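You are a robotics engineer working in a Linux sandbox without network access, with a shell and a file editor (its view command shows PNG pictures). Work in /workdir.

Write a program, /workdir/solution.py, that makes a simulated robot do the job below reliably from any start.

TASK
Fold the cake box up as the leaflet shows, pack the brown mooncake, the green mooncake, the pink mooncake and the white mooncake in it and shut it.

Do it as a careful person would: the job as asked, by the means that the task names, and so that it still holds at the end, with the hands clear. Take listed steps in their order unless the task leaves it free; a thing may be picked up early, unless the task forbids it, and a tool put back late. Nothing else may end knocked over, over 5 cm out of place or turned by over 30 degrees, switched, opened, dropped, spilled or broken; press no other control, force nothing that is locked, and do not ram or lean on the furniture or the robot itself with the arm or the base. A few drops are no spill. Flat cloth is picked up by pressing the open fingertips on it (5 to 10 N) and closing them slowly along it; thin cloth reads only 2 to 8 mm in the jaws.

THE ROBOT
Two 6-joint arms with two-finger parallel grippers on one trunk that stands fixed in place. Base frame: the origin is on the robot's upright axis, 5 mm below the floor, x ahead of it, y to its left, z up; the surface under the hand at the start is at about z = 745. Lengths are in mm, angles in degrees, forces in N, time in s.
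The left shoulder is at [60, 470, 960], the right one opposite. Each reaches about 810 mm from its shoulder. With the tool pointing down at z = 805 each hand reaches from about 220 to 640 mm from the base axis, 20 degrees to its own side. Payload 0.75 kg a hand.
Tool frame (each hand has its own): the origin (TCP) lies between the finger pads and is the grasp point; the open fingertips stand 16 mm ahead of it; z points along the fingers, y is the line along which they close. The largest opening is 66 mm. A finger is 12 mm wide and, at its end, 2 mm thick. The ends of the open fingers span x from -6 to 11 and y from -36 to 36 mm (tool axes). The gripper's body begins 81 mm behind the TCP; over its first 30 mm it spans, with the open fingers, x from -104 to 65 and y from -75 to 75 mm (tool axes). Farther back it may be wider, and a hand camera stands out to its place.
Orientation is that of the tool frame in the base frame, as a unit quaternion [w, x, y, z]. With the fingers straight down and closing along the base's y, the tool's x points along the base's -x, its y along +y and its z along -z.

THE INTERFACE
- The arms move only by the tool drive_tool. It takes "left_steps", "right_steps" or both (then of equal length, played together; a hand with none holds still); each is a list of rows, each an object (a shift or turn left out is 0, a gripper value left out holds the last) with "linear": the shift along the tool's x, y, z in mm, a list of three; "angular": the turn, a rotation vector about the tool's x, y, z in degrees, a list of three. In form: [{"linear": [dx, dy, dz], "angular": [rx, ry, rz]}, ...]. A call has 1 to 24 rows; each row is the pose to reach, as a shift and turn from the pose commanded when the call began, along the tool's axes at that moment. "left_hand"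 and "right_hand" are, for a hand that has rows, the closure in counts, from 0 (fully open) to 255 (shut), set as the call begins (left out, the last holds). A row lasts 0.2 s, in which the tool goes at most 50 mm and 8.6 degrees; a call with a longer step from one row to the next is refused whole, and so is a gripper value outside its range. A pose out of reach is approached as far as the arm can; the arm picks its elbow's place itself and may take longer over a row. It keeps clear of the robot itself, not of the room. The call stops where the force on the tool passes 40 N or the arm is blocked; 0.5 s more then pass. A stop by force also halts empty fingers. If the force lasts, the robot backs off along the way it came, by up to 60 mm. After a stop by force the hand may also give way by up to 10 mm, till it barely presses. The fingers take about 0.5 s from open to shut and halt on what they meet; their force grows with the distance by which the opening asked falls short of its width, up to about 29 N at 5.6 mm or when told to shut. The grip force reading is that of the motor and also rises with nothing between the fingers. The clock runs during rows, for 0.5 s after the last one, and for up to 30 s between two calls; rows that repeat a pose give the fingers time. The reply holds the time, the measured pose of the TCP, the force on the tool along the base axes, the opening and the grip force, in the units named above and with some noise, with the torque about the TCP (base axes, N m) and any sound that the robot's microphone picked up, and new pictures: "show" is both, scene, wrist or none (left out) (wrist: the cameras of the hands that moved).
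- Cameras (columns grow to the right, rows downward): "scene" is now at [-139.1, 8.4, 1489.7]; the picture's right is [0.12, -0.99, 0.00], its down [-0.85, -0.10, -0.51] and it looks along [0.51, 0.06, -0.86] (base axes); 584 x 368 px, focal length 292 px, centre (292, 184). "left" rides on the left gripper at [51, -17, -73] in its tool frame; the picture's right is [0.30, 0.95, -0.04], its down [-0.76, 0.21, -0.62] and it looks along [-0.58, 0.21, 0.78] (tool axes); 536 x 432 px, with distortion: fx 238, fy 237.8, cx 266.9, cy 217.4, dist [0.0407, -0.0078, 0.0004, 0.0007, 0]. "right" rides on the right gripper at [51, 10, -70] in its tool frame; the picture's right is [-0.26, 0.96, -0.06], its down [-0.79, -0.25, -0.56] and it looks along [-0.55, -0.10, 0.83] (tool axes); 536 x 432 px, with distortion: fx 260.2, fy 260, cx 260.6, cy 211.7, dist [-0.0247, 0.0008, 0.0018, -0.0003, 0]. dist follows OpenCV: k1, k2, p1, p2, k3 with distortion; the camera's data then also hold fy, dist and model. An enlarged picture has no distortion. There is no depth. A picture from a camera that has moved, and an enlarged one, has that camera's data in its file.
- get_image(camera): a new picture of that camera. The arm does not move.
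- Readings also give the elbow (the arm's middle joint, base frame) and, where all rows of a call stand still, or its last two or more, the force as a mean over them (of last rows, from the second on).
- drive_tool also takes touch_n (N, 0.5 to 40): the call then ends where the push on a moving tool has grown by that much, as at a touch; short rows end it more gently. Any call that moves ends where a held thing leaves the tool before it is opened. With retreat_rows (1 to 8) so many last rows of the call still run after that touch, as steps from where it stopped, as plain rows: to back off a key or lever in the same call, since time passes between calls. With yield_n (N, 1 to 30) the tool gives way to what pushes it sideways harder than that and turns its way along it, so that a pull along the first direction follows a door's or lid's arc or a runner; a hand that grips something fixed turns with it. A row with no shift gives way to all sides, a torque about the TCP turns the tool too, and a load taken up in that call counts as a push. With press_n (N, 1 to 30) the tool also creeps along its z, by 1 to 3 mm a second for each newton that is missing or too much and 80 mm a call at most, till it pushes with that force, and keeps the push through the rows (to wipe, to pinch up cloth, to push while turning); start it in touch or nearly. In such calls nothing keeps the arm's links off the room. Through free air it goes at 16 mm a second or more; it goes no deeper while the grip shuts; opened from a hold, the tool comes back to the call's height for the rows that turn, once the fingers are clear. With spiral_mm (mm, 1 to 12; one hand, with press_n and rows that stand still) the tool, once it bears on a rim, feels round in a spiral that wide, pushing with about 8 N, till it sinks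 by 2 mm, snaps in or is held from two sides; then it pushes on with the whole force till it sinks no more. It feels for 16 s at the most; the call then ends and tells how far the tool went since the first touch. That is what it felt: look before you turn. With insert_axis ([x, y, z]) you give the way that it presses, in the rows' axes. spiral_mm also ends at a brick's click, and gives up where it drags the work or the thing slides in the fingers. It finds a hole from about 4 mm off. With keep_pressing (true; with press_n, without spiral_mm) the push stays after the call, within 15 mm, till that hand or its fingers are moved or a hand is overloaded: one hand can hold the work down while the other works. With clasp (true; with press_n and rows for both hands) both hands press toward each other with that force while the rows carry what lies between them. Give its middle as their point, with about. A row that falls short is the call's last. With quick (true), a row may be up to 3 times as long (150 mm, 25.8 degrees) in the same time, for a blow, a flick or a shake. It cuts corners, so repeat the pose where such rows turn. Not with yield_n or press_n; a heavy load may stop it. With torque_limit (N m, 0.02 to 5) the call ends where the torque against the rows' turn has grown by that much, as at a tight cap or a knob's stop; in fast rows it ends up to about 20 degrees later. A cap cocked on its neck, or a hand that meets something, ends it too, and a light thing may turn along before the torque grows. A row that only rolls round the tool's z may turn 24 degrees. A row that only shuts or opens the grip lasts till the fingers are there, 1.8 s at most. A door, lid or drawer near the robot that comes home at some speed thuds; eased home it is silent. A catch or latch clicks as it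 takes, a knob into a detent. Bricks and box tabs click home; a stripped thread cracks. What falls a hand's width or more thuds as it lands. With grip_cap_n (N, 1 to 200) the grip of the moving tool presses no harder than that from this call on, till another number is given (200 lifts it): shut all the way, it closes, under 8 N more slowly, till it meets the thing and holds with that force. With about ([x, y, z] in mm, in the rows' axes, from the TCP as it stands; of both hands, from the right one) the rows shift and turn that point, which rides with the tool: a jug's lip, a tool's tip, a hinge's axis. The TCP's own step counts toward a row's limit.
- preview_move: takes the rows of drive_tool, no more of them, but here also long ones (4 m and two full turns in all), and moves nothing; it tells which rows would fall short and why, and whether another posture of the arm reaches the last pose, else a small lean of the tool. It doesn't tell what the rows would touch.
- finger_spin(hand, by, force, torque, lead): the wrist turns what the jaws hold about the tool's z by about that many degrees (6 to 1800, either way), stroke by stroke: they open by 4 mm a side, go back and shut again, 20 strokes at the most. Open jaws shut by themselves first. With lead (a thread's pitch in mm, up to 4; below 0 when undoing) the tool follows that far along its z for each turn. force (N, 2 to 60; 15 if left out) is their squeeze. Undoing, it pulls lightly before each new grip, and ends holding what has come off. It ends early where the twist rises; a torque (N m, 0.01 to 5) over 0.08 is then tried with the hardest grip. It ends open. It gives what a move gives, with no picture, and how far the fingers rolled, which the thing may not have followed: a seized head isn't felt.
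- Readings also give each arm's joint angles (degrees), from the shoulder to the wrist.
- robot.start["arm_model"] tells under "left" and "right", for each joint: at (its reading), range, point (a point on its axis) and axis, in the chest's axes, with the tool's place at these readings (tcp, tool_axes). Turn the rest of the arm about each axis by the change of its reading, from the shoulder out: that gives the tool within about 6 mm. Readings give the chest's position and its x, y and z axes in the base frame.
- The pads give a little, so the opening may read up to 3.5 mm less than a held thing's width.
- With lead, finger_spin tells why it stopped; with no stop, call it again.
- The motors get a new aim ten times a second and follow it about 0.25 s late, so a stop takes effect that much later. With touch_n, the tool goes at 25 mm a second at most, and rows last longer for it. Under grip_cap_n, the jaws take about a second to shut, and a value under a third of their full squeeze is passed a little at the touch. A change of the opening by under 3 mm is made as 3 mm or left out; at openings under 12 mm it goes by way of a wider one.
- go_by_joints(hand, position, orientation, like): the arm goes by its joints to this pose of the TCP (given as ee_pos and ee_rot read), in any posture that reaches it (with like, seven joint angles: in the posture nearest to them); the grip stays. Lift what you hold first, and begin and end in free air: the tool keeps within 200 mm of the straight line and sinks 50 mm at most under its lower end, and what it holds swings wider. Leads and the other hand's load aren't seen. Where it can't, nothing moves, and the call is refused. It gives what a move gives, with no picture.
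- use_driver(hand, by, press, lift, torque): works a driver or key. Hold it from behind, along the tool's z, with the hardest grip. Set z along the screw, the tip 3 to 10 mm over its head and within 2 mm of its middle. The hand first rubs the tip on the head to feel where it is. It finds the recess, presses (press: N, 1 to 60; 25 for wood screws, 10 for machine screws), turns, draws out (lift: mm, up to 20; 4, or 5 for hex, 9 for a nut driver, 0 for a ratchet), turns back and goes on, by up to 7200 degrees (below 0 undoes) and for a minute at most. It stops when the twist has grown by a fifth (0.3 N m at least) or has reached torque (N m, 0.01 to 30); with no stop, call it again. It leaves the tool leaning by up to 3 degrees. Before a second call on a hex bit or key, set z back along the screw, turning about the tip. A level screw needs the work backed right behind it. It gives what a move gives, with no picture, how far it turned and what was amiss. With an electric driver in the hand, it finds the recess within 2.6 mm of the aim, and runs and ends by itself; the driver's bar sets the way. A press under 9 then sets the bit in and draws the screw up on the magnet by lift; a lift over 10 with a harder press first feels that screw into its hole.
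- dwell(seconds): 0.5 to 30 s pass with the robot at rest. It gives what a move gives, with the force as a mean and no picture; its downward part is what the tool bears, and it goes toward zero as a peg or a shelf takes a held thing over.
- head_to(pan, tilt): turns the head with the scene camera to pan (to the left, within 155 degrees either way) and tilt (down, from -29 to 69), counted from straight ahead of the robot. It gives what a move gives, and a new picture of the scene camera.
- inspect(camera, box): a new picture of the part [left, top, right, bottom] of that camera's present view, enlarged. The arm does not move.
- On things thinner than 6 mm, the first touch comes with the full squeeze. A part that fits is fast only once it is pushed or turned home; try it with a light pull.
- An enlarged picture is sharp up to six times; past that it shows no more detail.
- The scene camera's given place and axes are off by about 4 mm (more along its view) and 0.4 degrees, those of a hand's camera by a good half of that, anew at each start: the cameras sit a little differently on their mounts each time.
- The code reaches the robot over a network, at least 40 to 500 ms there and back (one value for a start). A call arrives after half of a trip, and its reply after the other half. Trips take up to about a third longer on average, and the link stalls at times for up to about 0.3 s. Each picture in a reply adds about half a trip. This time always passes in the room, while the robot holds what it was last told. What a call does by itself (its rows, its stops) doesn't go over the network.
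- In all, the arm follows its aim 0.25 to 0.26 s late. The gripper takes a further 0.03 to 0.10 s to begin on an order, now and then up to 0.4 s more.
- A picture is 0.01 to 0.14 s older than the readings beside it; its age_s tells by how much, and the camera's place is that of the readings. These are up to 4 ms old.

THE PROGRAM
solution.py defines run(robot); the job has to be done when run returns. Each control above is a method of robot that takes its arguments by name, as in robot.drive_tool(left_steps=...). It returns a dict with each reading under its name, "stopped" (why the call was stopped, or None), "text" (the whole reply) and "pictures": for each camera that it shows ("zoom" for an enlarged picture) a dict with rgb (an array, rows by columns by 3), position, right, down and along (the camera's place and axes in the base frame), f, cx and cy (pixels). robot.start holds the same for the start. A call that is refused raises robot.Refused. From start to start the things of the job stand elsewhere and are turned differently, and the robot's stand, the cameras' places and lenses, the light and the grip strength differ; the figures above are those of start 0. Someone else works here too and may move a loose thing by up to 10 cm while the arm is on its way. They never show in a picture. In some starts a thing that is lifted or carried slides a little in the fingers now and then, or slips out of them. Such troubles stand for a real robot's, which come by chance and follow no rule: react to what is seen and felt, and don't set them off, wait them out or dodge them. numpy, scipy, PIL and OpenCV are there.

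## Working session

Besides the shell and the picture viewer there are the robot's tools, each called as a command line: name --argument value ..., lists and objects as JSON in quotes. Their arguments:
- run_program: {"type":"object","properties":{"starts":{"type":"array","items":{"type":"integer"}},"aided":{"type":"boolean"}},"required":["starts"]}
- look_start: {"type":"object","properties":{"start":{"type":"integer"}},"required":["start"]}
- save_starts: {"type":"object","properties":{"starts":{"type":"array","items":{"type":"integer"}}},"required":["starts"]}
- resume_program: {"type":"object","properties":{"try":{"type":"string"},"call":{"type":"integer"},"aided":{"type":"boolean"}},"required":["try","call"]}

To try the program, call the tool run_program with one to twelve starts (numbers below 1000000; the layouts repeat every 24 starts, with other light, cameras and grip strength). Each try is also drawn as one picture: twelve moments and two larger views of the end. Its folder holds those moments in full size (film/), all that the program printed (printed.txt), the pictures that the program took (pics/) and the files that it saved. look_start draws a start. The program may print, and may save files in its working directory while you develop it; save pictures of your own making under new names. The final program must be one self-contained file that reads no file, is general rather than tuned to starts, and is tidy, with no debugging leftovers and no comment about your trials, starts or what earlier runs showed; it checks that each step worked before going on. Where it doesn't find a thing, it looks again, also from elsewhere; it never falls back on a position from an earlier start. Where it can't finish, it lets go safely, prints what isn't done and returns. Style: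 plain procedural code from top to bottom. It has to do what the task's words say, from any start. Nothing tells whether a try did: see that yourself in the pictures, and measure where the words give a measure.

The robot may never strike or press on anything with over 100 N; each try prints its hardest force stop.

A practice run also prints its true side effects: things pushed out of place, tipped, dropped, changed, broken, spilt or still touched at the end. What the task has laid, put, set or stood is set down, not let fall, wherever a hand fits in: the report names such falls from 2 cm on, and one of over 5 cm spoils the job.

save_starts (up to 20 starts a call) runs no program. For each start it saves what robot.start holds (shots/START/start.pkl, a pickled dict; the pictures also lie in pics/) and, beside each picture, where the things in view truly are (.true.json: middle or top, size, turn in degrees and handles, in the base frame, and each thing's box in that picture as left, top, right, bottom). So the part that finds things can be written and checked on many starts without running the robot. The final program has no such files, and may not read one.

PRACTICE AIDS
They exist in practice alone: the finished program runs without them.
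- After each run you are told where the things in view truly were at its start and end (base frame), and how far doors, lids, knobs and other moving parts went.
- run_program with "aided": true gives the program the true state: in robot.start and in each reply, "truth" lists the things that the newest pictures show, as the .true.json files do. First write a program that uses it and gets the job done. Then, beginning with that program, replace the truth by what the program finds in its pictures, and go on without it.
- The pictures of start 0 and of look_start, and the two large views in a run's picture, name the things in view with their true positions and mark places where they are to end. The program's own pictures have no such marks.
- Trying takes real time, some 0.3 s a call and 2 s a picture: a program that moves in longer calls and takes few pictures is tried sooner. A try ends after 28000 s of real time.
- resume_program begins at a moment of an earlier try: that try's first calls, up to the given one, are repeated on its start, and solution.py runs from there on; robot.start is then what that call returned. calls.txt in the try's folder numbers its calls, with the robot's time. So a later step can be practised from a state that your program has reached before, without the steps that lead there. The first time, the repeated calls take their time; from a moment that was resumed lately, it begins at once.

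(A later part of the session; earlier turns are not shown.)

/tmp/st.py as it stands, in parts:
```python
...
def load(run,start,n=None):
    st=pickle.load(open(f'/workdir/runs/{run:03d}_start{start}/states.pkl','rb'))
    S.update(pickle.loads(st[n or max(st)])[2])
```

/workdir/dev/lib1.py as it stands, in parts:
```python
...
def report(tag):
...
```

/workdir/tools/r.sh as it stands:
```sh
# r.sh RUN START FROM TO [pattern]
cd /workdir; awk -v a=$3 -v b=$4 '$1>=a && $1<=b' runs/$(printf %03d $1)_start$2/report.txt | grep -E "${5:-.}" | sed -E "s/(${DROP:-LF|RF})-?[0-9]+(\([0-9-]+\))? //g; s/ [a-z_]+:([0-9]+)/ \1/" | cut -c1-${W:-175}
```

run_program --starts '[0,3,5,7,8,10,11,19]' --aided true

```text
start 0: the program ran to its end; ended at 1736 s after 888 calls; force stops 1, the hardest at 40 N; side effects: none; picture: runs/064_start0/film.png
truly, at the start (base frame, mm): cake box middle [538.0, 267.0, 747.0], turned -20.0 degrees; brown mooncake middle [522.0, -210.0, 759.0], turned -67.0 degrees; cake box inside top [538.0, 269.0, 748.0], turned -20.0 degrees; green mooncake middle [382.0, 49.0, 759.0], turned -173.0 degrees; pink mooncake middle [393.0, -256.0, 759.0], turned -83.0 degrees; white mooncake middle [564.0, 18.0, 759.0], turned 136.0 degrees; cake box left front ear middle [397.0, 210.0, 747.0], turned to -0.0 degrees (shut 90.0, open 0.0); cake box inner wall middle [483.0, 117.0, 747.0], turned to -0.0 degrees (shut 90.0, open 0.0); cake box wall top middle [492.0, 144.0, 747.0], turned to -0.0 degrees (shut 90.0, open 0.0); cake box left side middle [432.0, 306.0, 747.0], turned to -0.0 degrees (shut 90.0, open 0.0); cake box front wall middle [502.0, 171.0, 747.0], turned to -0.0 degrees (shut 90.0, open 0.0); cake box left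 back ear middle [467.0, 401.0, 747.0], turned to 0.0 degrees (shut 90.0, open 0.0); cake box right front ear middle [607.0, 132.0, 747.0], turned to -0.0 degrees (shut 90.0, open 0.0)
truly, at the end (base frame, mm): cake box middle [450.0, -26.0, 747.0], turned -3.0 degrees; cake box inside top [450.0, -24.0, 748.0], turned -3.0 degrees
truly, parts that move: cake box left front ear turns from 90 (shut) to 0 (open) degrees: -0 at the start, -20.6 to 147.8 on the way, 89.6 at the end; cake box inner wall turns from 90 (shut) to 0 (open) degrees: -0 at the start, -0 to 123.7 on the way, 94.8 at the end; cake box wall top turns from 90 (shut) to 0 (open) degrees: -0 at the start, -0.1 to 85.4 on the way, 84.3 at the end; cake box left side turns from 90 (shut) to 0 (open) degrees: -0 at the start, -0 to 143.8 on the way, 89 at the end; cake box front wall turns from 90 (shut) to 0 (open) degrees: -0 at the start, -3.7 to 91.9 on the way, 89.5 at the end; cake box left back ear turns from 90 (shut) to 0 (open) degrees: 0 at the start, -20.6 to 148.3 on the way, 90.2 at the end; cake box right front ear turns from 90 (shut) to 0 (open) degrees: -0 at the start, -12.1 to 149.5 on the way, 89.6 at the end; cake box left lid wing turns from 90 (shut) to 0 (open) degrees: 0 at the start, 0 to 152.3 on the way, 87.9 at the end
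done

start 3: the program ran to its end; ended at 1815 s after 832 calls; force stops 0; side effects: none; picture: runs/064_start3/film.png
truly, at the start (base frame, mm): cake box middle [385.0, 264.0, 747.0], turned 44.0 degrees; brown mooncake middle [541.0, -91.0, 758.0], turned -8.0 degrees; cake box inside top [384.0, 265.0, 749.0], turned 44.0 degrees; green mooncake middle [366.0, -144.0, 758.0], turned 115.0 degrees; pink mooncake middle [420.0, -7.0, 758.0], turned -58.0 degrees; white mooncake middle [510.0, -311.0, 758.0], turned -84.0 degrees; cake box left side middle [304.0, 186.0, 747.0], turned to 0.0 degrees (shut 90.0, open 0.0); cake box left front ear middle [375.0, 112.0, 747.0], turned to -0.0 degrees (shut 90.0, open 0.0); cake box left back ear middle [233.0, 260.0, 747.0], turned to 0.0 degrees (shut 90.0, open 0.0); cake box front wall middle [455.0, 190.0, 747.0], turned to -0.0 degrees (shut 90.0, open 0.0); cake box back wall middle [314.0, 338.0, 747.0], turned to -0.0 degrees (shut 90.0, open 0.0); cake box wall top middle [475.0, 169.0, 747.0], turned to -0.0 degrees (shut 90.0, open 0.0); cake box inner wall middle [495.0, 148.0, 747.0], turned to -0.0 degrees (shut 90.0, open 0.0); cake box left lid wing middle [171.0, 340.0, 747.0], turned to 0.0 degrees (shut 90.0, open 0.0); cake box right side middle [466.0, 341.0, 747.0], turned to -0.0 degrees (shut 90.0, open 0.0); cake box lid middle [247.0, 408.0, 747.0], turned to -0.0 degrees (shut 90.0, open 0.0)
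truly, at the end (base frame, mm): cake box middle [382.0, -27.0, 747.0], turned -3.0 degrees
truly, parts that move: cake box left side turns from 90 (shut) to 0 (open) degrees: 0 at the start, 0 to 147 on the way, 89 at the end; cake box left front ear turns from 90 (shut) to 0 (open) degrees: -0 at the start, -28 to 147.4 on the way, 89.6 at the end; cake box left back ear turns from 90 (shut) to 0 (open) degrees: 0 at the start, -27.9 to 148 on the way, 89.5 at the end; cake box front wall turns from 90 (shut) to 0 (open) degrees: -0 at the start, -3.7 to 91.9 on the way, 89.5 at the end; cake box back wall turns from 90 (shut) to 0 (open) degrees: -0 at the start, -1.2 to 90.5 on the way, 88 at the end; cake box wall top turns from 90 (shut) to 0 (open) degrees: -0 at the start, -0.1 to 86 on the way, 84.7 at the end; cake box inner wall turns from 90 (shut) to 0 (open) degrees: -0 at the start, -0 to 120.4 on the way, 94.5 at the end; cake box left lid wing turns from 90 (shut) to 0 (open) degrees: 0 at the start, 0 to 153 on the way, 88.1 at the end
done

start 5: the program ran to its end; ended at 1627 s after 826 calls; force stops 0; side effects: none; picture: runs/064_start5/film.png
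truly, at the start (base frame, mm): cake box middle [491.0, 219.0, 748.0], turned 15.0 degrees; brown mooncake middle [327.0, -81.0, 759.0], turned 70.0 degrees; cake box inside top [491.0, 221.0, 749.0], turned 15.0 degrees; green mooncake middle [458.0, -128.0, 759.0], turned 52.0 degrees; pink mooncake middle [326.0, -142.0, 759.0], turned 121.0 degrees; white mooncake middle [308.0, 86.0, 759.0], turned -141.0 degrees; cake box left side middle [383.0, 190.0, 748.0], turned to -0.0 degrees (shut 90.0, open 0.0); cake box left front ear middle [410.0, 91.0, 748.0], turned to -0.0 degrees (shut 90.0, open 0.0); cake box left back ear middle [356.0, 288.0, 748.0], turned to 0.0 degrees (shut 90.0, open 0.0); cake box inner wall middle [533.0, 65.0, 748.0], turned to -0.0 degrees (shut 90.0, open 0.0); cake box wall top middle [525.0, 93.0, 748.0], turned to -0.0 degrees (shut 90.0, open 0.0); cake box front wall middle [518.0, 121.0, 748.0], turned to -0.0 degrees (shut 90.0, open 0.0); cake box back wall middle [464.0, 318.0, 748.0], turned to -0.0 degrees (shut 90.0, open 0.0); cake box left lid wing middle [340.0, 388.0, 748.0], turned to 0.0 degrees (shut 90.0, open 0.0); cake box lid middle [439.0, 412.0, 748.0], turned to 0.0 degrees (shut 90.0, open 0.0); cake box right side middle [599.0, 249.0, 748.0], turned to -0.0 degrees (shut 90.0, open 0.0)
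truly, at the end (base frame, mm): cake box middle [385.0, -25.0, 748.0], turned -3.0 degrees
truly, parts that move: cake box left side turns from 90 (shut) to 0 (open) degrees: -0 at the start, -0 to 148.6 on the way, 89.1 at the end; cake box left front ear turns from 90 (shut) to 0 (open) degrees: -0 at the start, -35.7 to 147.6 on the way, 89.6 at the end; cake box left back ear turns from 90 (shut) to 0 (open) degrees: 0 at the start, -35.6 to 148.2 on the way, 89.5 at the end; cake box inner wall turns from 90 (shut) to 0 (open) degrees: -0 at the start, -0 to 121.4 on the way, 92.5 at the end; cake box wall top turns from 90 (shut) to 0 (open) degrees: -0 at the start, -0.1 to 87.7 on the way, 86.7 at the end; cake box front wall turns from 90 (shut) to 0 (open) degrees: -0 at the start, -2.8 to 92.4 on the way, 89.4 at the end; cake box back wall turns from 90 (shut) to 0 (open) degrees: -0 at the start, -1.4 to 90.5 on the way, 88.2 at the end; cake box left lid wing turns from 90 (shut) to 0 (open) degrees: 0 at the start, 0 to 153 on the way, 87.9 at the end
done

start 7: the program ran to its end; ended at 1644 s after 864 calls; force stops 0; side effects: none; picture: runs/064_start7/film.png
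truly, at the start (base frame, mm): cake box middle [493.0, 294.0, 745.0], turned 28.0 degrees; brown mooncake middle [417.0, -125.0, 755.0], turned 61.0 degrees; cake box inside top [493.0, 295.0, 746.0], turned 28.0 degrees; green mooncake middle [530.0, -41.0, 755.0], turned 18.0 degrees; pink mooncake middle [342.0, -7.0, 755.0], turned 8.0 degrees; white mooncake middle [416.0, 55.0, 755.0], turned 7.0 degrees; cake box left side middle [394.0, 242.0, 745.0], turned to -0.0 degrees (shut 90.0, open 0.0); cake box back wall middle [446.0, 384.0, 745.0], turned to -0.0 degrees (shut 90.0, open 0.0); cake box left back ear middle [347.0, 332.0, 745.0], turned to 0.0 degrees (shut 90.0, open 0.0); cake box front wall middle [541.0, 203.0, 745.0], turned to -0.0 degrees (shut 90.0, open 0.0); cake box left front ear middle [441.0, 151.0, 745.0], turned to -0.0 degrees (shut 90.0, open 0.0); cake box right side middle [593.0, 346.0, 745.0], turned to -0.0 degrees (shut 90.0, open 0.0); cake box right back ear middle [545.0, 436.0, 745.0], turned to 0.0 degrees (shut 90.0, open 0.0); cake box wall top middle [554.0, 178.0, 745.0], turned to -0.0 degrees (shut 90.0, open 0.0); cake box lid middle [401.0, 470.0, 745.0], turned to 0.0 degrees (shut 90.0, open 0.0); cake box left lid wing middle [310.0, 426.0, 745.0], turned to 0.0 degrees (shut 90.0, open 0.0)
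truly, at the end (base frame, mm): cake box middle [388.0, -19.0, 745.0], turned -3.0 degrees; green mooncake middle [357.0, 22.0, 758.0], turned 62.0 degrees; pink mooncake middle [421.0, -42.0, 758.0], turned 114.0 degrees; white mooncake middle [353.0, -38.0, 758.0], turned 29.0 degrees
truly, parts that move: cake box left side turns from 90 (shut) to 0 (open) degrees: -0 at the start, -0 to 140.2 on the way, 88.9 at the end; cake box back wall turns from 90 (shut) to 0 (open) degrees: -0 at the start, -2.1 to 90.5 on the way, 88.1 at the end; cake box left back ear turns from 90 (shut) to 0 (open) degrees: 0 at the start, -11.6 to 148.7 on the way, 90.5 at the end; cake box front wall turns from 90 (shut) to 0 (open) degrees: -0 at the start, -2.3 to 92.6 on the way, 89.5 at the end; cake box left front ear turns from 90 (shut) to 0 (open) degrees: -0 at the start, -11.6 to 147.4 on the way, 89.6 at the end; cake box right side turns from 90 (shut) to 0 (open) degrees: -0 at the start, -0 to 142 on the way, 89.4 at the end; cake box right back ear turns from 90 (shut) to 0 (open) degrees: 0 at the start, -15.8 to 148.5 on the way, 90.5 at the end; cake box wall top turns from 90 (shut) to 0 (open) degrees: -0 at the start, -0.1 to 82.9 on the way, 82.8 at the end
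done

start 8: the program ran to its end; ended at 1478 s after 799 calls; force stops 0; side effects: none; picture: runs/064_start8/film.png
truly, at the start (base frame, mm): cake box middle [490.0, 354.0, 737.0], turned 23.0 degrees; brown mooncake middle [445.0, 134.0, 748.0], turned 106.0 degrees; cake box inside top [489.0, 355.0, 738.0], turned 23.0 degrees; green mooncake middle [389.0, 42.0, 748.0], turned -179.0 degrees; pink mooncake middle [512.0, 0.0, 748.0], turned 134.0 degrees; white mooncake middle [312.0, 213.0, 748.0], turned 155.0 degrees; cake box left back ear middle [347.0, 405.0, 737.0], turned to 0.0 degrees (shut 90.0, open 0.0); cake box left side middle [386.0, 311.0, 737.0], turned to -0.0 degrees (shut 90.0, open 0.0); cake box back wall middle [450.0, 448.0, 737.0], turned to -0.0 degrees (shut 90.0, open 0.0); cake box left lid wing middle [318.0, 502.0, 737.0], turned to 0.0 degrees (shut 90.0, open 0.0); cake box lid middle [413.0, 538.0, 737.0], turned to 0.0 degrees (shut 90.0, open 0.0); cake box left front ear middle [426.0, 216.0, 737.0], turned to -0.0 degrees (shut 90.0, open 0.0); cake box front wall middle [529.0, 259.0, 737.0], turned to -0.0 degrees (shut 90.0, open 0.0); cake box right back ear middle [554.0, 491.0, 737.0], turned to 0.0 degrees (shut 90.0, open 0.0); cake box right side middle [593.0, 397.0, 737.0], turned to -0.0 degrees (shut 90.0, open 0.0); cake box wall top middle [540.0, 233.0, 737.0], turned to -0.0 degrees (shut 90.0, open 0.0)
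truly, at the end (base frame, mm): cake box middle [385.0, -16.0, 737.0], turned -2.0 degrees; brown mooncake middle [387.0, -167.0, 748.0], turned -174.0 degrees; cake box inside top [386.0, -14.0, 738.0], turned -2.0 degrees; green mooncake middle [597.0, -140.0, 748.0], turned 166.0 degrees; pink mooncake middle [472.0, -152.0, 748.0], turned 110.0 degrees; white mooncake middle [655.0, 82.0, 748.0], turned -122.0 degrees; cake box lid flap middle [394.0, 265.0, 755.0], turned to 60.4 degrees (shut 90.0, open 0.0); cake box left lid wing middle [309.0, 189.0, 756.0], turned to 87.1 degrees (shut 90.0, open 0.0)
truly, parts that move: cake box left back ear turns from 90 (shut) to 0 (open) degrees: 0 at the start, -40.1 to 148.3 on the way, 83.5 at the end; cake box left side turns from 90 (shut) to 0 (open) degrees: -0 at the start, -0 to 149.8 on the way, 88.9 at the end; cake box back wall turns from 90 (shut) to 0 (open) degrees: -0 at the start, -2 to 0.8 on the way, 0 at the end; cake box left lid wing turns from 90 (shut) to 0 (open) degrees: 0 at the start, 0 to 151.3 on the way, 87.1 at the end; cake box lid turns from 90 (shut) to 0 (open) degrees: 0 at the start, -0.1 to 1.6 on the way, -0 at the end; cake box left front ear turns from 90 (shut) to 0 (open) degrees: -0 at the start, -40.1 to 147.6 on the way, 89.6 at the end; cake box front wall turns from 90 (shut) to 0 (open) degrees: -0 at the start, -2.9 to 91.3 on the way, 89.5 at the end; cake box right back ear turns from 90 (shut) to 0 (open) degrees: 0 at the start, -18.2 to 149.4 on the way, 84 at the end
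FAILED 799 RuntimeError('there is no way to move the white mooncake')

start 10: the program ran to its end; ended at 1626 s after 795 calls; force stops 0; side effects: none; picture: runs/064_start10/film.png
truly, at the start (base frame, mm): cake box middle [355.0, 234.0, 743.0], turned 9.0 degrees; brown mooncake middle [397.0, -174.0, 755.0], turned 36.0 degrees; cake box inside top [354.0, 236.0, 744.0], turned 9.0 degrees; green mooncake middle [455.0, -38.0, 755.0], turned 93.0 degrees; pink mooncake middle [501.0, 11.0, 755.0], turned -102.0 degrees; white mooncake middle [336.0, 18.0, 755.0], turned 82.0 degrees; cake box front wall middle [370.0, 133.0, 743.0], turned to -0.0 degrees (shut 90.0, open 0.0); cake box left side middle [244.0, 217.0, 743.0], turned to -0.0 degrees (shut 90.0, open 0.0); cake box back wall middle [339.0, 335.0, 743.0], turned to 0.0 degrees (shut 90.0, open 0.0); cake box right side middle [465.0, 251.0, 743.0], turned to -0.0 degrees (shut 90.0, open 0.0); cake box wall top middle [375.0, 104.0, 743.0], turned to -0.0 degrees (shut 90.0, open 0.0); cake box left front ear middle [260.0, 115.0, 743.0], turned to -0.0 degrees (shut 90.0, open 0.0); cake box right front ear middle [481.0, 150.0, 743.0], turned to -0.0 degrees (shut 90.0, open 0.0); cake box inner wall middle [379.0, 76.0, 743.0], turned to -0.0 degrees (shut 90.0, open 0.0); cake box left back ear middle [228.0, 317.0, 743.0], turned to 0.0 degrees (shut 90.0, open 0.0); cake box right back ear middle [449.0, 352.0, 743.0], turned to 0.0 degrees (shut 90.0, open 0.0)
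truly, at the end (base frame, mm): cake box middle [417.0, -20.0, 743.0], turned -5.0 degrees
truly, parts that move: cake box front wall turns from 90 (shut) to 0 (open) degrees: -0 at the start, -2.3 to 90.7 on the way, 89.5 at the end; cake box left side turns from 90 (shut) to 0 (open) degrees: -0 at the start, -0 to 144.4 on the way, 88.9 at the end; cake box back wall turns from 90 (shut) to 0 (open) degrees: 0 at the start, -2.5 to 90.5 on the way, 87.6 at the end; cake box right side turns from 90 (shut) to 0 (open) degrees: -0 at the start, -0 to 141 on the way, 89.4 at the end; cake box wall top turns from 90 (shut) to 0 (open) degrees: -0 at the start, -0.1 to 81.8 on the way, 80.8 at the end; cake box left front ear turns from 90 (shut) to 0 (open) degrees: -0 at the start, -22.4 to 148 on the way, 89.6 at the end; cake box right front ear turns from 90 (shut) to 0 (open) degrees: -0 at the start, -13.4 to 147.9 on the way, 89.6 at the end; cake box inner wall turns from 90 (shut) to 0 (open) degrees: -0 at the start, -0 to 129.6 on the way, 98.3 at the end
done

start 11: the program ran to its end; ended at 1812 s after 837 calls; force stops 0; side effects: none; picture: runs/064_start11/film.png
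truly, at the start (base frame, mm): cake box middle [486.0, 288.0, 735.0], turned -32.0 degrees; brown mooncake middle [423.0, -79.0, 747.0], turned -118.0 degrees; cake box inside top [487.0, 289.0, 736.0], turned -32.0 degrees; green mooncake middle [290.0, -183.0, 747.0], turned -1.0 degrees; pink mooncake middle [583.0, -70.0, 747.0], turned 150.0 degrees; white mooncake middle [529.0, 21.0, 747.0], turned -173.0 degrees; cake box left side middle [391.0, 347.0, 735.0], turned to -0.0 degrees (shut 90.0, open 0.0); cake box front wall middle [431.0, 201.0, 735.0], turned to -0.0 degrees (shut 90.0, open 0.0); cake box left front ear middle [336.0, 260.0, 735.0], turned to -0.0 degrees (shut 90.0, open 0.0); cake box wall top middle [416.0, 176.0, 735.0], turned to -0.0 degrees (shut 90.0, open 0.0); cake box back wall middle [540.0, 374.0, 735.0], turned to -0.0 degrees (shut 90.0, open 0.0); cake box left back ear middle [445.0, 433.0, 735.0], turned to 0.0 degrees (shut 90.0, open 0.0); cake box inner wall middle [401.0, 152.0, 735.0], turned to -0.0 degrees (shut 90.0, open 0.0); cake box right side middle [581.0, 228.0, 735.0], turned to -0.0 degrees (shut 90.0, open 0.0); cake box right front ear middle [526.0, 141.0, 735.0], turned to -0.0 degrees (shut 90.0, open 0.0); cake box right back ear middle [635.0, 314.0, 735.0], turned to 0.0 degrees (shut 90.0, open 0.0)
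truly, at the end (base frame, mm): cake box middle [405.0, -26.0, 735.0], turned -3.0 degrees
truly, parts that move: cake box left side turns from 90 (shut) to 0 (open) degrees: -0 at the start, -0 to 147.8 on the way, 88.9 at the end; cake box front wall turns from 90 (shut) to 0 (open) degrees: -0 at the start, -2.6 to 91.5 on the way, 89.5 at the end; cake box left front ear turns from 90 (shut) to 0 (open) degrees: -0 at the start, -32.9 to 147.9 on the way, 89.6 at the end; cake box wall top turns from 90 (shut) to 0 (open) degrees: -0 at the start, -0.1 to 82.2 on the way, 82 at the end; cake box back wall turns from 90 (shut) to 0 (open) degrees: -0 at the start, -3.2 to 90.5 on the way, 87.6 at the end; cake box left back ear turns from 90 (shut) to 0 (open) degrees: 0 at the start, -32.8 to 147.9 on the way, 89.6 at the end; cake box inner wall turns from 90 (shut) to 0 (open) degrees: -0 at the start, -0 to 121.1 on the way, 97.1 at the end; cake box right side turns from 90 (shut) to 0 (open) degrees: -0 at the start, -0 to 141.9 on the way, 89.4 at the end
done

start 19: the program ran to its end; ended at 1722 s after 756 calls; force stops 0; side effects: none; picture: runs/064_start19/film.png
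truly, at the start (base frame, mm): cake box middle [444.0, 140.0, 735.0], turned -22.0 degrees; brown mooncake middle [321.0, -91.0, 747.0], turned 128.0 degrees; cake box inside top [445.0, 141.0, 736.0], turned -22.0 degrees; green mooncake middle [432.0, -260.0, 747.0], turned 152.0 degrees; pink mooncake middle [500.0, -95.0, 747.0], turned -105.0 degrees; white mooncake middle [281.0, -142.0, 747.0], turned -46.0 degrees; cake box inner wall middle [384.0, -8.0, 735.0], turned to -0.0 degrees (shut 90.0, open 0.0); cake box left front ear middle [302.0, 87.0, 735.0], turned to -0.0 degrees (shut 90.0, open 0.0); cake box right front ear middle [509.0, 2.0, 735.0], turned to -0.0 degrees (shut 90.0, open 0.0); cake box wall top middle [395.0, 18.0, 735.0], turned to -0.0 degrees (shut 90.0, open 0.0); cake box front wall middle [406.0, 45.0, 735.0], turned to -0.0 degrees (shut 90.0, open 0.0); cake box left side middle [341.0, 182.0, 735.0], turned to -0.0 degrees (shut 90.0, open 0.0); cake box left back ear middle [380.0, 276.0, 735.0], turned to 0.0 degrees (shut 90.0, open 0.0); cake box back wall middle [483.0, 234.0, 735.0], turned to -0.0 degrees (shut 90.0, open 0.0); cake box right side middle [548.0, 97.0, 735.0], turned to -0.0 degrees (shut 90.0, open 0.0)
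truly, at the end (base frame, mm): cake box middle [390.0, -22.0, 735.0], turned -5.0 degrees
truly, parts that move: cake box inner wall turns from 90 (shut) to 0 (open) degrees: -0 at the start, -0 to 124.1 on the way, 96.4 at the end; cake box left front ear turns from 90 (shut) to 0 (open) degrees: -0 at the start, -14.2 to 147.7 on the way, 89.6 at the end; cake box right front ear turns from 90 (shut) to 0 (open) degrees: -0 at the start, -15.6 to 148.3 on the way, 89.6 at the end; cake box wall top turns from 90 (shut) to 0 (open) degrees: -0 at the start, -0.1 to 83.8 on the way, 82.7 at the end; cake box front wall turns from 90 (shut) to 0 (open) degrees: -0 at the start, -2.5 to 91.7 on the way, 89.5 at the end; cake box left side turns from 90 (shut) to 0 (open) degrees: -0 at the start, -0 to 141.4 on the way, 88.9 at the end; cake box left back ear turns from 90 (shut) to 0 (open) degrees: 0 at the start, -14.1 to 148.3 on the way, 90.6 at the end; cake box back wall turns from 90 (shut) to 0 (open) degrees: -0 at the start, -2.3 to 90.5 on the way, 87.7 at the end
done
```

```bash
cd /workdir && cat > tools/sum.py <<'EOF'
import sys,glob,re,pickle,collections
run=int(sys.argv[1])
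for d in sorted(glob.glob(f'/workdir/runs/{run:03d}_start*'),key=lambda s:int(s.split('start')[1])):
    L=open(d+'/report.txt').read().split('\n')
    looks=pickle.load(open(d+'/looks.pkl','rb'))
    T=looks[-1]['truth']
    c=collections.Counter(''.join(w[0] for w in list(l['search'])[0].split()).upper() for l in looks if l['search'])
    print(d.split('start')[1],' '.join(f"{a}{T[k]['now']:.1f}" for a,k in (('BW','back wall'),('LID','lid'),('FL','lid flap'),('LW','left wing'),('RW','right wing')) if k in T),'est %.1f'%(looks[-1]['angles']['lid']+looks[-1]['angles']['back wall']),' '.join(f'{k}{v}' for k,v in c.items()), 'S',sum(' S ' in l for l in L),'maxm',max(re.findall(r' m(0\.\d+)','\n'.join(L))))
    for l in L:
        if ('!!' in l and 'click' not in l and not ('left the tool' in l and 'carry' not in l)) or 'TILT' in l or ' K ' in l: print('    ',l[:150])
EOF
python3 tools/sum.py 64; grep -E " S | == " runs/064_start8/report.txt | cut -c1-130
```

```text
0 BW87.6 LID93.6 FL86.2 LW87.9 RW87.9 est 180.0 LS3 RS8 LFE1 RFE1 LBE1 RBE1 WT2 FW1 LW3 RW3 LF2 BW4 S 15 maxm 0.05
     51 K 626 0.33@380,51
     239 !! land:1265 stopped in row 5 (left hand): the force on the tool passed its limit at 40 N (the readings are from after the 
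     239 !! attempt failed lift_panel stopped in row 5 (left hand): the force on the tool passed its limit at 40 N (th
     565 !! roll_front:1413  left hand out of reach, approached as far as the arm can: row 6 (row 6: the arm would meet the other arm; short by 9.0 mm and 
     565 !! attempt failed roll_front a pose was out of reach
     566 !! let_go:406  left hand out of reach, approached as far as the arm can: row 1 (row 1: the arm would meet the other arm; short by 13.0 mm and 0.0 
     567 !! let_go:406  left hand out of reach, approached as far as the arm can: row 1 (row 1: the arm would meet the other arm; short by 17.0 mm and 0.0 
3 BW88.0 LID93.2 FL86.7 LW88.1 RW87.9 est 182.6 LS3 RS2 LFE1 RFE1 LBE1 RBE1 WT2 FW1 LW3 RW3 LF1 BW4 S 22 maxm 0.09
     734 !! carry:1031 stopped in row 8 (right hand): the held thing left the tool; the commanded pose is now the measured one
     734 !! attempt failed carry stopped in row 8 (right hand): the held thing left the tool; the commanded pose 
5 BW88.2 LID93.0 FL86.8 LW87.9 RW90.7 est 183.1 LS4 RS3 LFE1 RFE1 LBE1 RBE1 WT2 FW1 LW2 RW4 LF1 BW4 S 15 maxm 0.06
7 BW88.1 LID93.3 FL86.6 LW87.9 RW87.9 est 185.6 LS2 RS2 LFE1 RFE1 LBE1 RBE1 WT1 FW1 LW3 RW3 LF1 BW4 S 21 maxm 0.09
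     800 !! carry:1031 stopped in row 5 (right hand): the held thing left the tool; the commanded pose is now the measured one
     800 !! attempt failed carry stopped in row 5 (right hand): the held thing left the tool; the commanded pose 
8 BW0.0 LID-0.0 FL60.4 LW87.1 RW85.6 est 0.0 LS3 RS4 LFE1 RFE1 LBE1 RBE1 WT2 FW1 LW3 RW3 LF1 S 13 maxm 0.04
     33 K 712 0.56@446,134 0.46@312,213 0.31@390,42
     36 K 712 0.56@446,134 0.46@312,213 0.31@390,42
     38 K 84
     43 K 714 0.56@446,134 0.46@312,213 0.31@390,42
     799 !! FAILED there is no way to move the white mooncake
10 BW87.6 LID93.4 FL86.4 LW88.1 RW87.9 est 182.4 LS2 RS3 LFE1 RFE1 LBE1 RBE1 WT2 FW1 LW2 RW4 LF1 BW4 S 16 maxm 0.09
11 BW87.6 LID93.4 FL86.3 LW91.8 RW87.9 est 183.2 LS4 RS2 LFE1 RFE1 LBE1 RBE1 WT1 FW1 LW4 RW3 LF1 BW4 S 15 maxm 0.06
     57 !! carry:1031 stopped in row 1 (right hand): the held thing left the tool; the commanded pose is now the measured one
     57 !! attempt failed carry stopped in row 1 (right hand): the held thing left the tool; the commanded pose 
19 BW87.7 LID93.6 FL86.2 LW87.9 RW87.9 est 186.1 LS2 RS2 LFE1 RFE1 LBE1 RBE1 WT1 FW1 LW3 RW3 LF1 BW4 S 16 maxm 0.08
     67 !! carry:1029 stopped in row 3 (right hand): the held thing left the tool; the commanded pose is now the measured one
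     67 !! attempt failed carry stopped in row 3 (right hand): the held thing left the tool; the commanded pose 
     82 !! carry:1031 stopped in row 17 (right hand): the held thing left the tool; the commanded pose is now the measured one
     82 !! attempt failed carry stopped in row 17 (right hand): the held thing left the tool; the commanded pose
     107 K 84 0.32@280,-142
33 S brown 446,134(1,0) green 390,42(1,0) pink 513,0(1,0) white 312,213(0,0)
36 S brown 446,134(1,0) green 390,42(1,0) pink 513,0(1,0) white 312,213(0,0)
53 S brown 446,134(1,0) green 390,42(1,0) pink 452,-21(0,0)* white 312,213(0,0)
77 S brown 446,134(1,0) pink 452,-21(0,0)* green 599,-141(2,-1) white 312,213(0,0)
91 S brown 446,134(1,0) green 599,-141(2,-1) pink 614,-56(2,0) white 312,213(0,0)
105 S brown 446,134(1,0) green 599,-141(2,-1) pink 614,-56(2,0) white 657,81(2,-1)
119 S brown 684,166(2,0) green 599,-141(2,-1) pink 614,-56(2,0) white 657,81(2,-1)
207 == step 1 t402 real 471
364 == step 2 t674 real 805
368 S brown 684,166(2,0) pink 613,-57(1,-1) green 598,-141(1,-1) white 656,81(1,-1)
454 == step 3 t875 real 1146
457 S brown 684,166(2,0) pink 613,-57(1,-1) green 598,-141(1,-1) white 656,81(1,-1)
545 == step 4 t1036 real 1414
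754 == step 5 t1391 real 1968
757 S brown 684,166(2,0) pink 613,-57(1,-1) green 598,-141(1,-1) white 656,81(1,-1)
771 S brown 569,15(1,-1) pink 613,-57(1,-1) green 598,-141(1,-1) white 656,81(1,-1)
785 S brown 388,-167(1,0) pink 613,-57(1,-1) green 598,-141(1,-1) white 656,81(1,-1)
799 S pink 472,-153(0,-1) brown 388,-167(1,0) green 598,-141(1,-1) white 656,81(1,-1)
```

View /workdir/runs/064_start7/film.png

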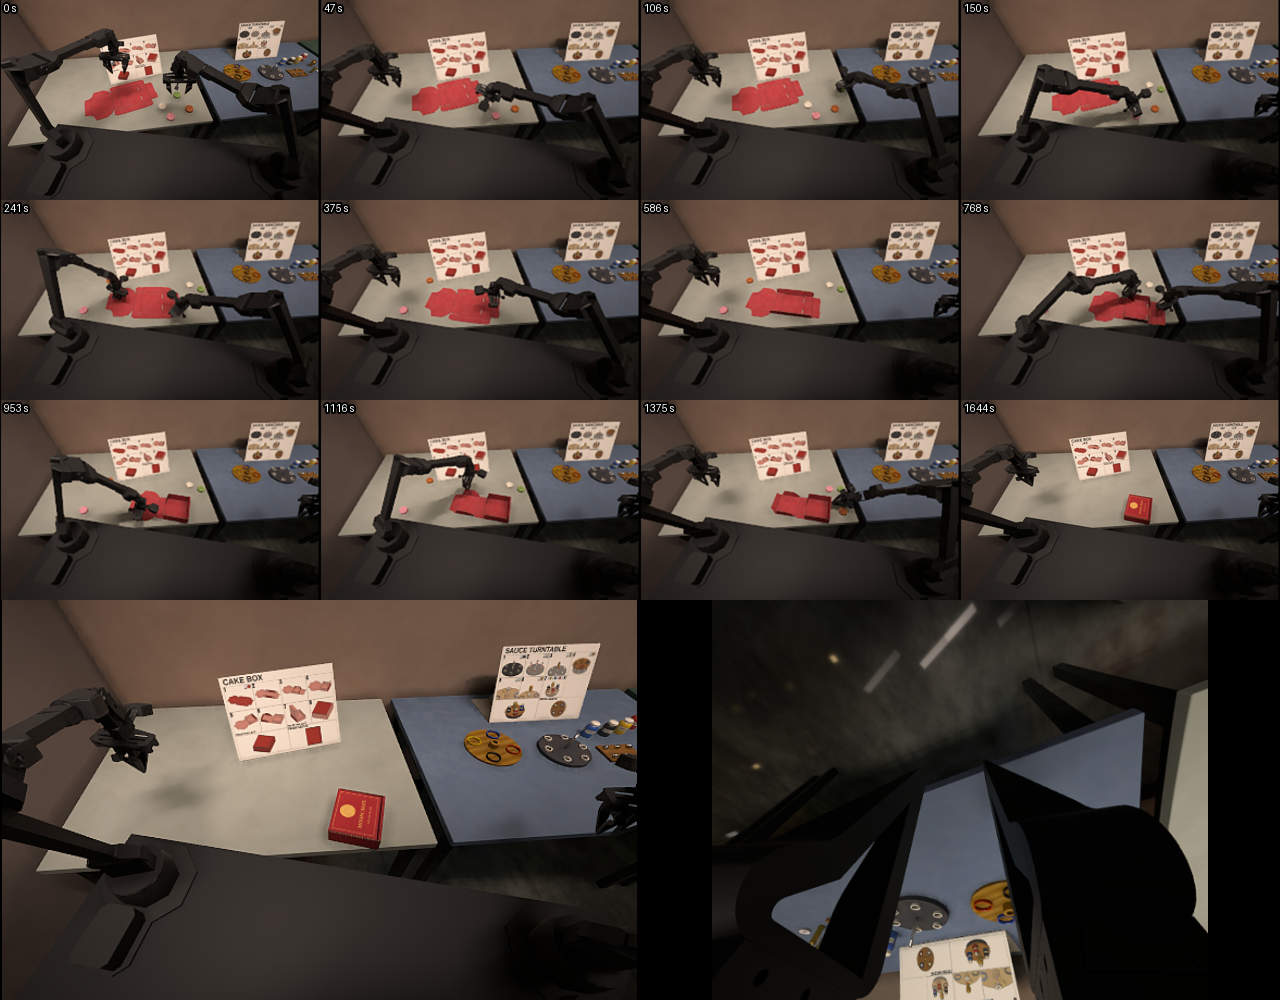

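```bash
cd /workdir && cat > tools/folds.py <<'EOF'
import sys,glob,pickle
for run in sys.argv[1:]:
  for d in sorted(glob.glob(f'/workdir/runs/{int(run):03d}_start*'),key=lambda s:int(s.split('start')[1])):
    looks=pickle.load(open(d+'/looks.pkl','rb'));out=[];last=None
    for l in looks:
        if not l['search']: continue
        k=list(l['search'])[0]
        if 'ear' in k or k in('front wall','back wall'): continue
        if k!=last: out.append('| '+''.join(w[0] for w in k.split()).upper()+'@%.0f,%.0f'%tuple(l['before'][0][:2,3]));last=k
        out.append('%.0f'%(l['angles'][k]+(l['angles']['inner wall'] if k=='wall top' else 0)))
    print(d.split('start')[1],' '.join(out))
EOF
python3 tools/folds.py 61 64; W=150 sh tools/r.sh 64 0 186 242
```

```text
0 | LS@444,166 65 84 | RS@448,161 8 8 60 82 | WT@447,-10 43 49
4 | LS@408,156 64 85 | RS@414,153 63 84 | WT@387,-14 65 | LW@391,-7 60 88 | RW@396,-10 52 88 | LF@395,-10 62
5 | LS@407,156 65 84 | RS@410,153 8 64 84 | WT@391,-14 37 71 | LW@397,-4 16 60 90 | RW@400,-8 3 65 89 | LF@402,-7 54
6 | LS@441,178 64 58 59 84 | RS@445,177 62 82 | WT@392,-19 65
7 | LS@408,156 49 80 87 | RS@419,153 32 67 84 | WT@391,-13 56 | LW@394,-11 60 88 | RW@397,-13 7 51 81 93 | LF@395,-11 60
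8 | LS@409,158 50 79 88 | RS@420,153 61 84 | WT@387,-12 37 60 | LW@395,-11 63 87 | RW@395,-13 2 49 63 92 | LF@390,-13 60
9 | LS@431,169 64 59 58 90 | RS@440,169 62 83 | WT@390,-23 19 68 | LW@398,-19 57 88 | RW@400,-22 4 65 88 | LF@400,-19 65
10 | LS@416,164 54 83 | RS@422,159 11 63 83 | WT@421,-11 17 46 | LW@425,-7 13 61 89 | RW@427,-11 -1 2 60 88 | LF@434,-15 50
0 | LS@442,165 -1 67 84 | RS@451,159 -1 -1 2 20 30 30 53 81 | WT@445,-10 44 62 | LW@450,-2 8 62 88 | RW@454,-7 1 68 89 | LF@458,-8 5 59
3 | LS@438,174 51 80 87 | RS@443,175 63 83 | WT@389,-26 12 65 | LW@393,-14 15 63 89 | RW@396,-16 2 62 89 | LF@393,-13 60
5 | LS@409,157 17 49 79 88 | RS@425,156 11 62 83 | WT@391,-13 18 65 | LW@397,1 64 88 | RW@400,-2 4 52 83 92 | LF@402,1 60
7 | LS@406,158 52 81 | RS@411,154 62 83 | WT@391,-12 64 | LW@394,-10 2 58 87 | RW@396,-13 3 53 87 | LF@392,-13 54
8 | LS@408,158 51 79 88 | RS@420,156 16 29 69 84 | WT@387,-12 32 69 | LW@391,-5 13 63 87 | RW@394,-9 1 67 88 | LF@390,-5 61
10 | LS@416,164 64 85 | RS@420,160 5 62 83 | WT@421,-10 42 67 | LW@427,4 60 89 | RW@429,0 -0 7 66 87 | LF@429,-0 52
11 | LS@402,165 48 68 62 88 | RS@410,159 64 84 | WT@405,-12 65 | LW@413,-14 16 72 86 92 | RW@420,-21 0 59 87 | LF@417,-20 56
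19 | LS@407,164 53 83 | RS@412,160 65 84 | WT@386,-13 46 | LW@390,-11 8 60 88 | RW@393,-15 5 67 90 | LF@390,-12 61
186 . 1286 | l -92.1,-0.7,10.9 e -0.3,-0.7,0.6 g27/0 F 1,-1,1
187 . 1287 | l -94.6,-0.9,13.4 e 0.2,-0.9,0.4 g34/0 F 1,-1,2
188 . 1289 | l -103.2,-1.1,0.9 e -1.5,-1.1,1.9 g42/0 F -1,1,3
189 . 1292 | l -103.9,1.3,1.7 e -2.2,1.3,-2.3 g42/0 F 1,-1,-2
194 L 1325 t409 at 445,162,-3 m0.01 LS-1(53) LB-14(0) | box 4,-3,-1 y-0 t0
196 . 1265 | l -110.9,0.4,4.1 e 0.3,0.4,0.2 g62/0 F -0,0,1
197 . 1266 | l -110.3,0.1,-0.5 e 0.9,0.1,1.7 g62/0 F -1,1,3
198 . 1267 | l -110.1,0.1,-0.9 e 1.2,0.1,1.3 g62/0 F -0,0,15
199 . 1279 | l -106.6,0.5,-0.6 e 2.3,0.5,1.5 g53/1 F 0,0,15
200 . 1279 | l -102.9,0.3,-0.4 e 1.5,0.3,1.5 g44/1 F 0,-0,13
201 . 1279 | l -98.8,0.7,-0.2 e 1.2,0.7,1.6 g35/0 F 0,-0,13
202 . 1279 | l -95.0,0.6,0.1 e 0.5,0.6,1.7 g26/1 F -0,0,15
203 . 1279 | l -91.4,0.6,0.0 e -0.5,0.6,1.4 g19/2 F -0,-0,13
204 . 1279 | l -86.4,0.5,0.3 e 0.0,0.5,1.6 g9/1 F -0,0,15
205 . 1279 | l -86.2,0.5,0.5 e -3.7,0.5,1.5 g4/10 F -1,0,14 R -8,5,22
206 . 1284 | l -84.9,0.4,2.0 e -2.6,0.4,0.8 g2/10 F -0,-0,10 R -13,9,26
207 . 1286 | l -83.9,-0.3,3.6 e 0.8,-0.3,0.7 g6/0 F -0,0,1
208 . 1287 | l -85.2,-0.9,6.0 e 2.7,-0.9,0.8 g14/0 F 0,-0,2
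209 . 1289 | l -90.3,-1.1,0.7 e 1.3,-1.1,1.7 g22/0 F -1,1,8
210 . 1292 | l -91.9,-0.0,3.1 e -0.4,-0.0,-0.9 g22/0 F -0,0,0
214 L 1325 t442 at 448,160,-3 m0.01 LS67 LB0 | box 3,-2,-1 y-0 t0
216 . 1265 | l -74.0,0.6,6.0 e 0.8,0.6,1.0 g66/0 F -0,0,-0
217 . 1266 | l -73.6,-0.5,0.7 e 1.2,-0.5,1.7 g66/0 F -0,0,2
218 . 1267 | l -73.7,-0.5,0.4 e 1.1,-0.5,1.4 g66/1 F 0,-0,11
219 . 1302 | l -71.7,-0.5,2.1 e -1.5,-0.5,1.6 g56/0 F -0,-1,10
220 . 1302 | l -70.0,-0.3,2.0 e -1.9,-0.3,1.5 g52/0 F -0,-1,10
221 . 1303 | l -63.9,-0.6,15.7 e -0.5,-0.6,0.6 g50/0 F 1,-1,8 R -12,8,23
222 . 1306 | l -61.8,-0.8,14.1 e -0.2,-0.8,0.2 g45/0 F 1,-1,10 R -12,8,23
223 . 1306 | l -59.7,-0.8,12.7 e -0.4,-0.8,0.4 g40/0 F 0,-0,11 R -13,9,24
224 . 1306 | l -57.7,-0.6,11.2 e -0.8,-0.6,0.6 g34/0 F 1,-1,11 R -13,9,24
225 . 1306 | l -56.4,-0.8,10.1 e -1.8,-0.8,1.1 g30/0 F 0,-1,11 R -14,9,25
226 . 1306 | l -55.9,-1.0,9.0 e -3.5,-1.0,1.6 g26/5 F 0,-1,12 R -15,11,26
227 . 1307 | l -55.6,-1.3,8.4 e -2.6,-1.3,1.4 g26/3 F 0,-0,15 R 2,0,25
228 . 1309 | l -55.8,-1.2,8.7 e -1.9,-1.2,1.2 g26/4 F -0,-0,5
229 . 1309 | l -56.8,-1.6,10.1 e -0.3,-1.6,1.0 g32/0 F 1,-1,7
230 . 1309 | l -58.1,-1.7,11.8 e 1.0,-1.7,1.0 g38/0 F 1,-1,7
231 . 1309 | l -59.9,-1.7,13.2 e 1.9,-1.7,0.7 g43/0 F 0,-0,7
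232 . 1309 | l -62.5,-2.0,14.6 e 2.0,-2.0,0.5 g50/0 F 1,-1,5
233 . 1309 | l -64.8,-2.0,16.4 e 2.2,-2.0,0.6 g56/0 F 1,-1,4
237 L 1325 t476 at 451,159,-3 m0.01 LS84 LB-5 | box 2,-2,-1 y-0 t0
239 !! 1265 stopped in row 5 (left hand): the force on the tool passed its limit at 40 N (the readings are from after the 
239 !! attempt failed lift_panel stopped in row 5 (left hand): the force on the tool passed its limit at 40 N (th
```

```bash
cd /workdir && W=130 sh tools/r.sh 64 0 239 300 'L |!!|126[5-7]|1284' ; echo; for a in "61 6" "61 9" "64 11"; do W=130 sh tools/r.sh $a 100 300 ' L fold_up' | head -4; done; grep -n "239" runs/064_start0/calls.txt | cut -c1-300 | head -3; ls runs/064_start0/pics | grep -E '^2(3|4)' | grep png
```

```text
239 !! 1265 stopped in row 5 (left hand): the force on the tool passed its limit at 40 N (the readings are from after the 
239 !! attempt failed lift_panel stopped in row 5 (left hand): the force on the tool passed its limit at 40 N (th
245 L 1325 t493 at 451,159,-3 m0.01 LS84 RS-1 LB-5 RB-1 | box 2,-2,-1 y-0 t0
247 . 1265 | l 115.0,-0.5,19.9 e 3.7,-0.5,16.1 g62/0 F 4,-2,-14
248 . 1266 | l 118.7,-2.4,22.5 e 7.5,-2.4,24.6 g62/0 F 4,-2,-13
249 . 1267 | l 109.9,0.6,4.2 e -1.3,0.6,6.4 g62/0 F 6,-3,-22
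254 . 1284 | l 93.5,5.4,5.8 e 2.4,5.4,-3.9 g12/0 F 8,-3,14
262 L 1325 t528 at 424,163,-4 m0.01 LS84 RS-1 LB-5 RB-0 | box 3,-2,-1 y-0 t0
264 . 1265 | l 109.8,1.9,3.2 e -1.4,1.9,-0.6 g62/0 F 2,-1,-3
265 . 1266 | l 109.8,1.9,-0.1 e -1.4,1.9,2.0 g62/1 F 0,-0,-1
266 . 1267 | l 110.2,1.7,-0.3 e -1.0,1.7,1.8 g62/0 F 1,-0,13 R 4,-1,23
268 . 1284 | l 97.6,0.6,16.0 e -4.9,0.6,-4.0 g43/0 F 3,-2,15
276 L 1325 t558 at 426,162,-4 m0.01 LS84 RS2 LB-5 RB-1 | box 3,-2,-1 y0 t0
278 . 1265 | l 109.7,2.2,2.6 e -1.6,2.2,-1.3 g62/0 F 1,-1,-2
279 . 1266 | l 109.3,2.2,-0.1 e -1.9,2.2,2.1 g62/0 F 0,0,-1
280 . 1267 | l 109.6,2.1,-0.5 e -1.6,2.1,1.7 g62/0 F 0,0,14 R -7,7,23
282 . 1284 | l 105.3,2.0,18.3 e 2.7,2.0,-1.7 g47/5 F 7,-3,14
290 L 1325 t586 at 420,163,-4 m0.01 LS84 RS20 LB-5 RB-2(0) | box 3,-2,-1 y-1 t0
292 . 1265 | l 110.4,1.9,4.5 e -0.8,1.9,-0.5 g62/0 F 0,-0,1
293 . 1266 | l 110.2,2.0,1.0 e -1.1,2.0,2.0 g62/1 F 0,0,0
294 . 1267 | l 110.3,1.9,0.7 e -1.0,1.9,1.7 g62/1 F -0,0,10
297 . 1284 | l 102.9,1.6,17.0 e 2.1,1.6,-1.4 g43/8 F 7,-3,9

197 L 1202 t431 at 445,179,43 m0.00 LS64 LB-1 | box -5,-3,-0 y-0 t0
224 L 1202 t472 at 448,178,43 m0.00 LS58(80) LB1 | box -6,-3,-0 y-0 t0
261 L 1202 t532 at 448,178,43 m0.00 LS59(83) LB1 | box -6,-3,-0 y-0 t0
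298 L 1202 t590 at 449,180,44 m0.00 LS84 LB0 | box -6,-3,-0 y-1 t0
144 L 1202 t365 at 433,169,41 m0.00 LS64 LB1 | box 0,3,-2 y0 t0
171 L 1202 t415 at 436,170,41 m0.01 LS59(82) LB1 | box 0,3,-2 y-0 t0
198 L 1202 t464 at 439,170,41 m0.01 LS58(85) LB-0(-5) | box 0,4,-2 y-0 t0
225 L 1202 t513 at 440,169,41 m0.01 LS90 LB-12 | box -1,4,-2 y-0 t0
214 L 1325 t498 at 404,162,-3 m0.00 LS48 LB0 | box 4,4,-2 y0 t0
234 L 1325 t536 at 406,161,-3 m0.01 LS68 LB0 | box 4,4,-2 y0 t0
257 L 1325 t576 at 409,160,-3 m0.02 LS62(83) LB-1(-4) | box 3,4,-2 y0 t0
280 L 1325 t617 at 410,159,-3 m0.01 LS88 LB-13 | box 3,4,-2 y-1 t0
239:239 485.0 s drive_tool
231_zoom.png
```

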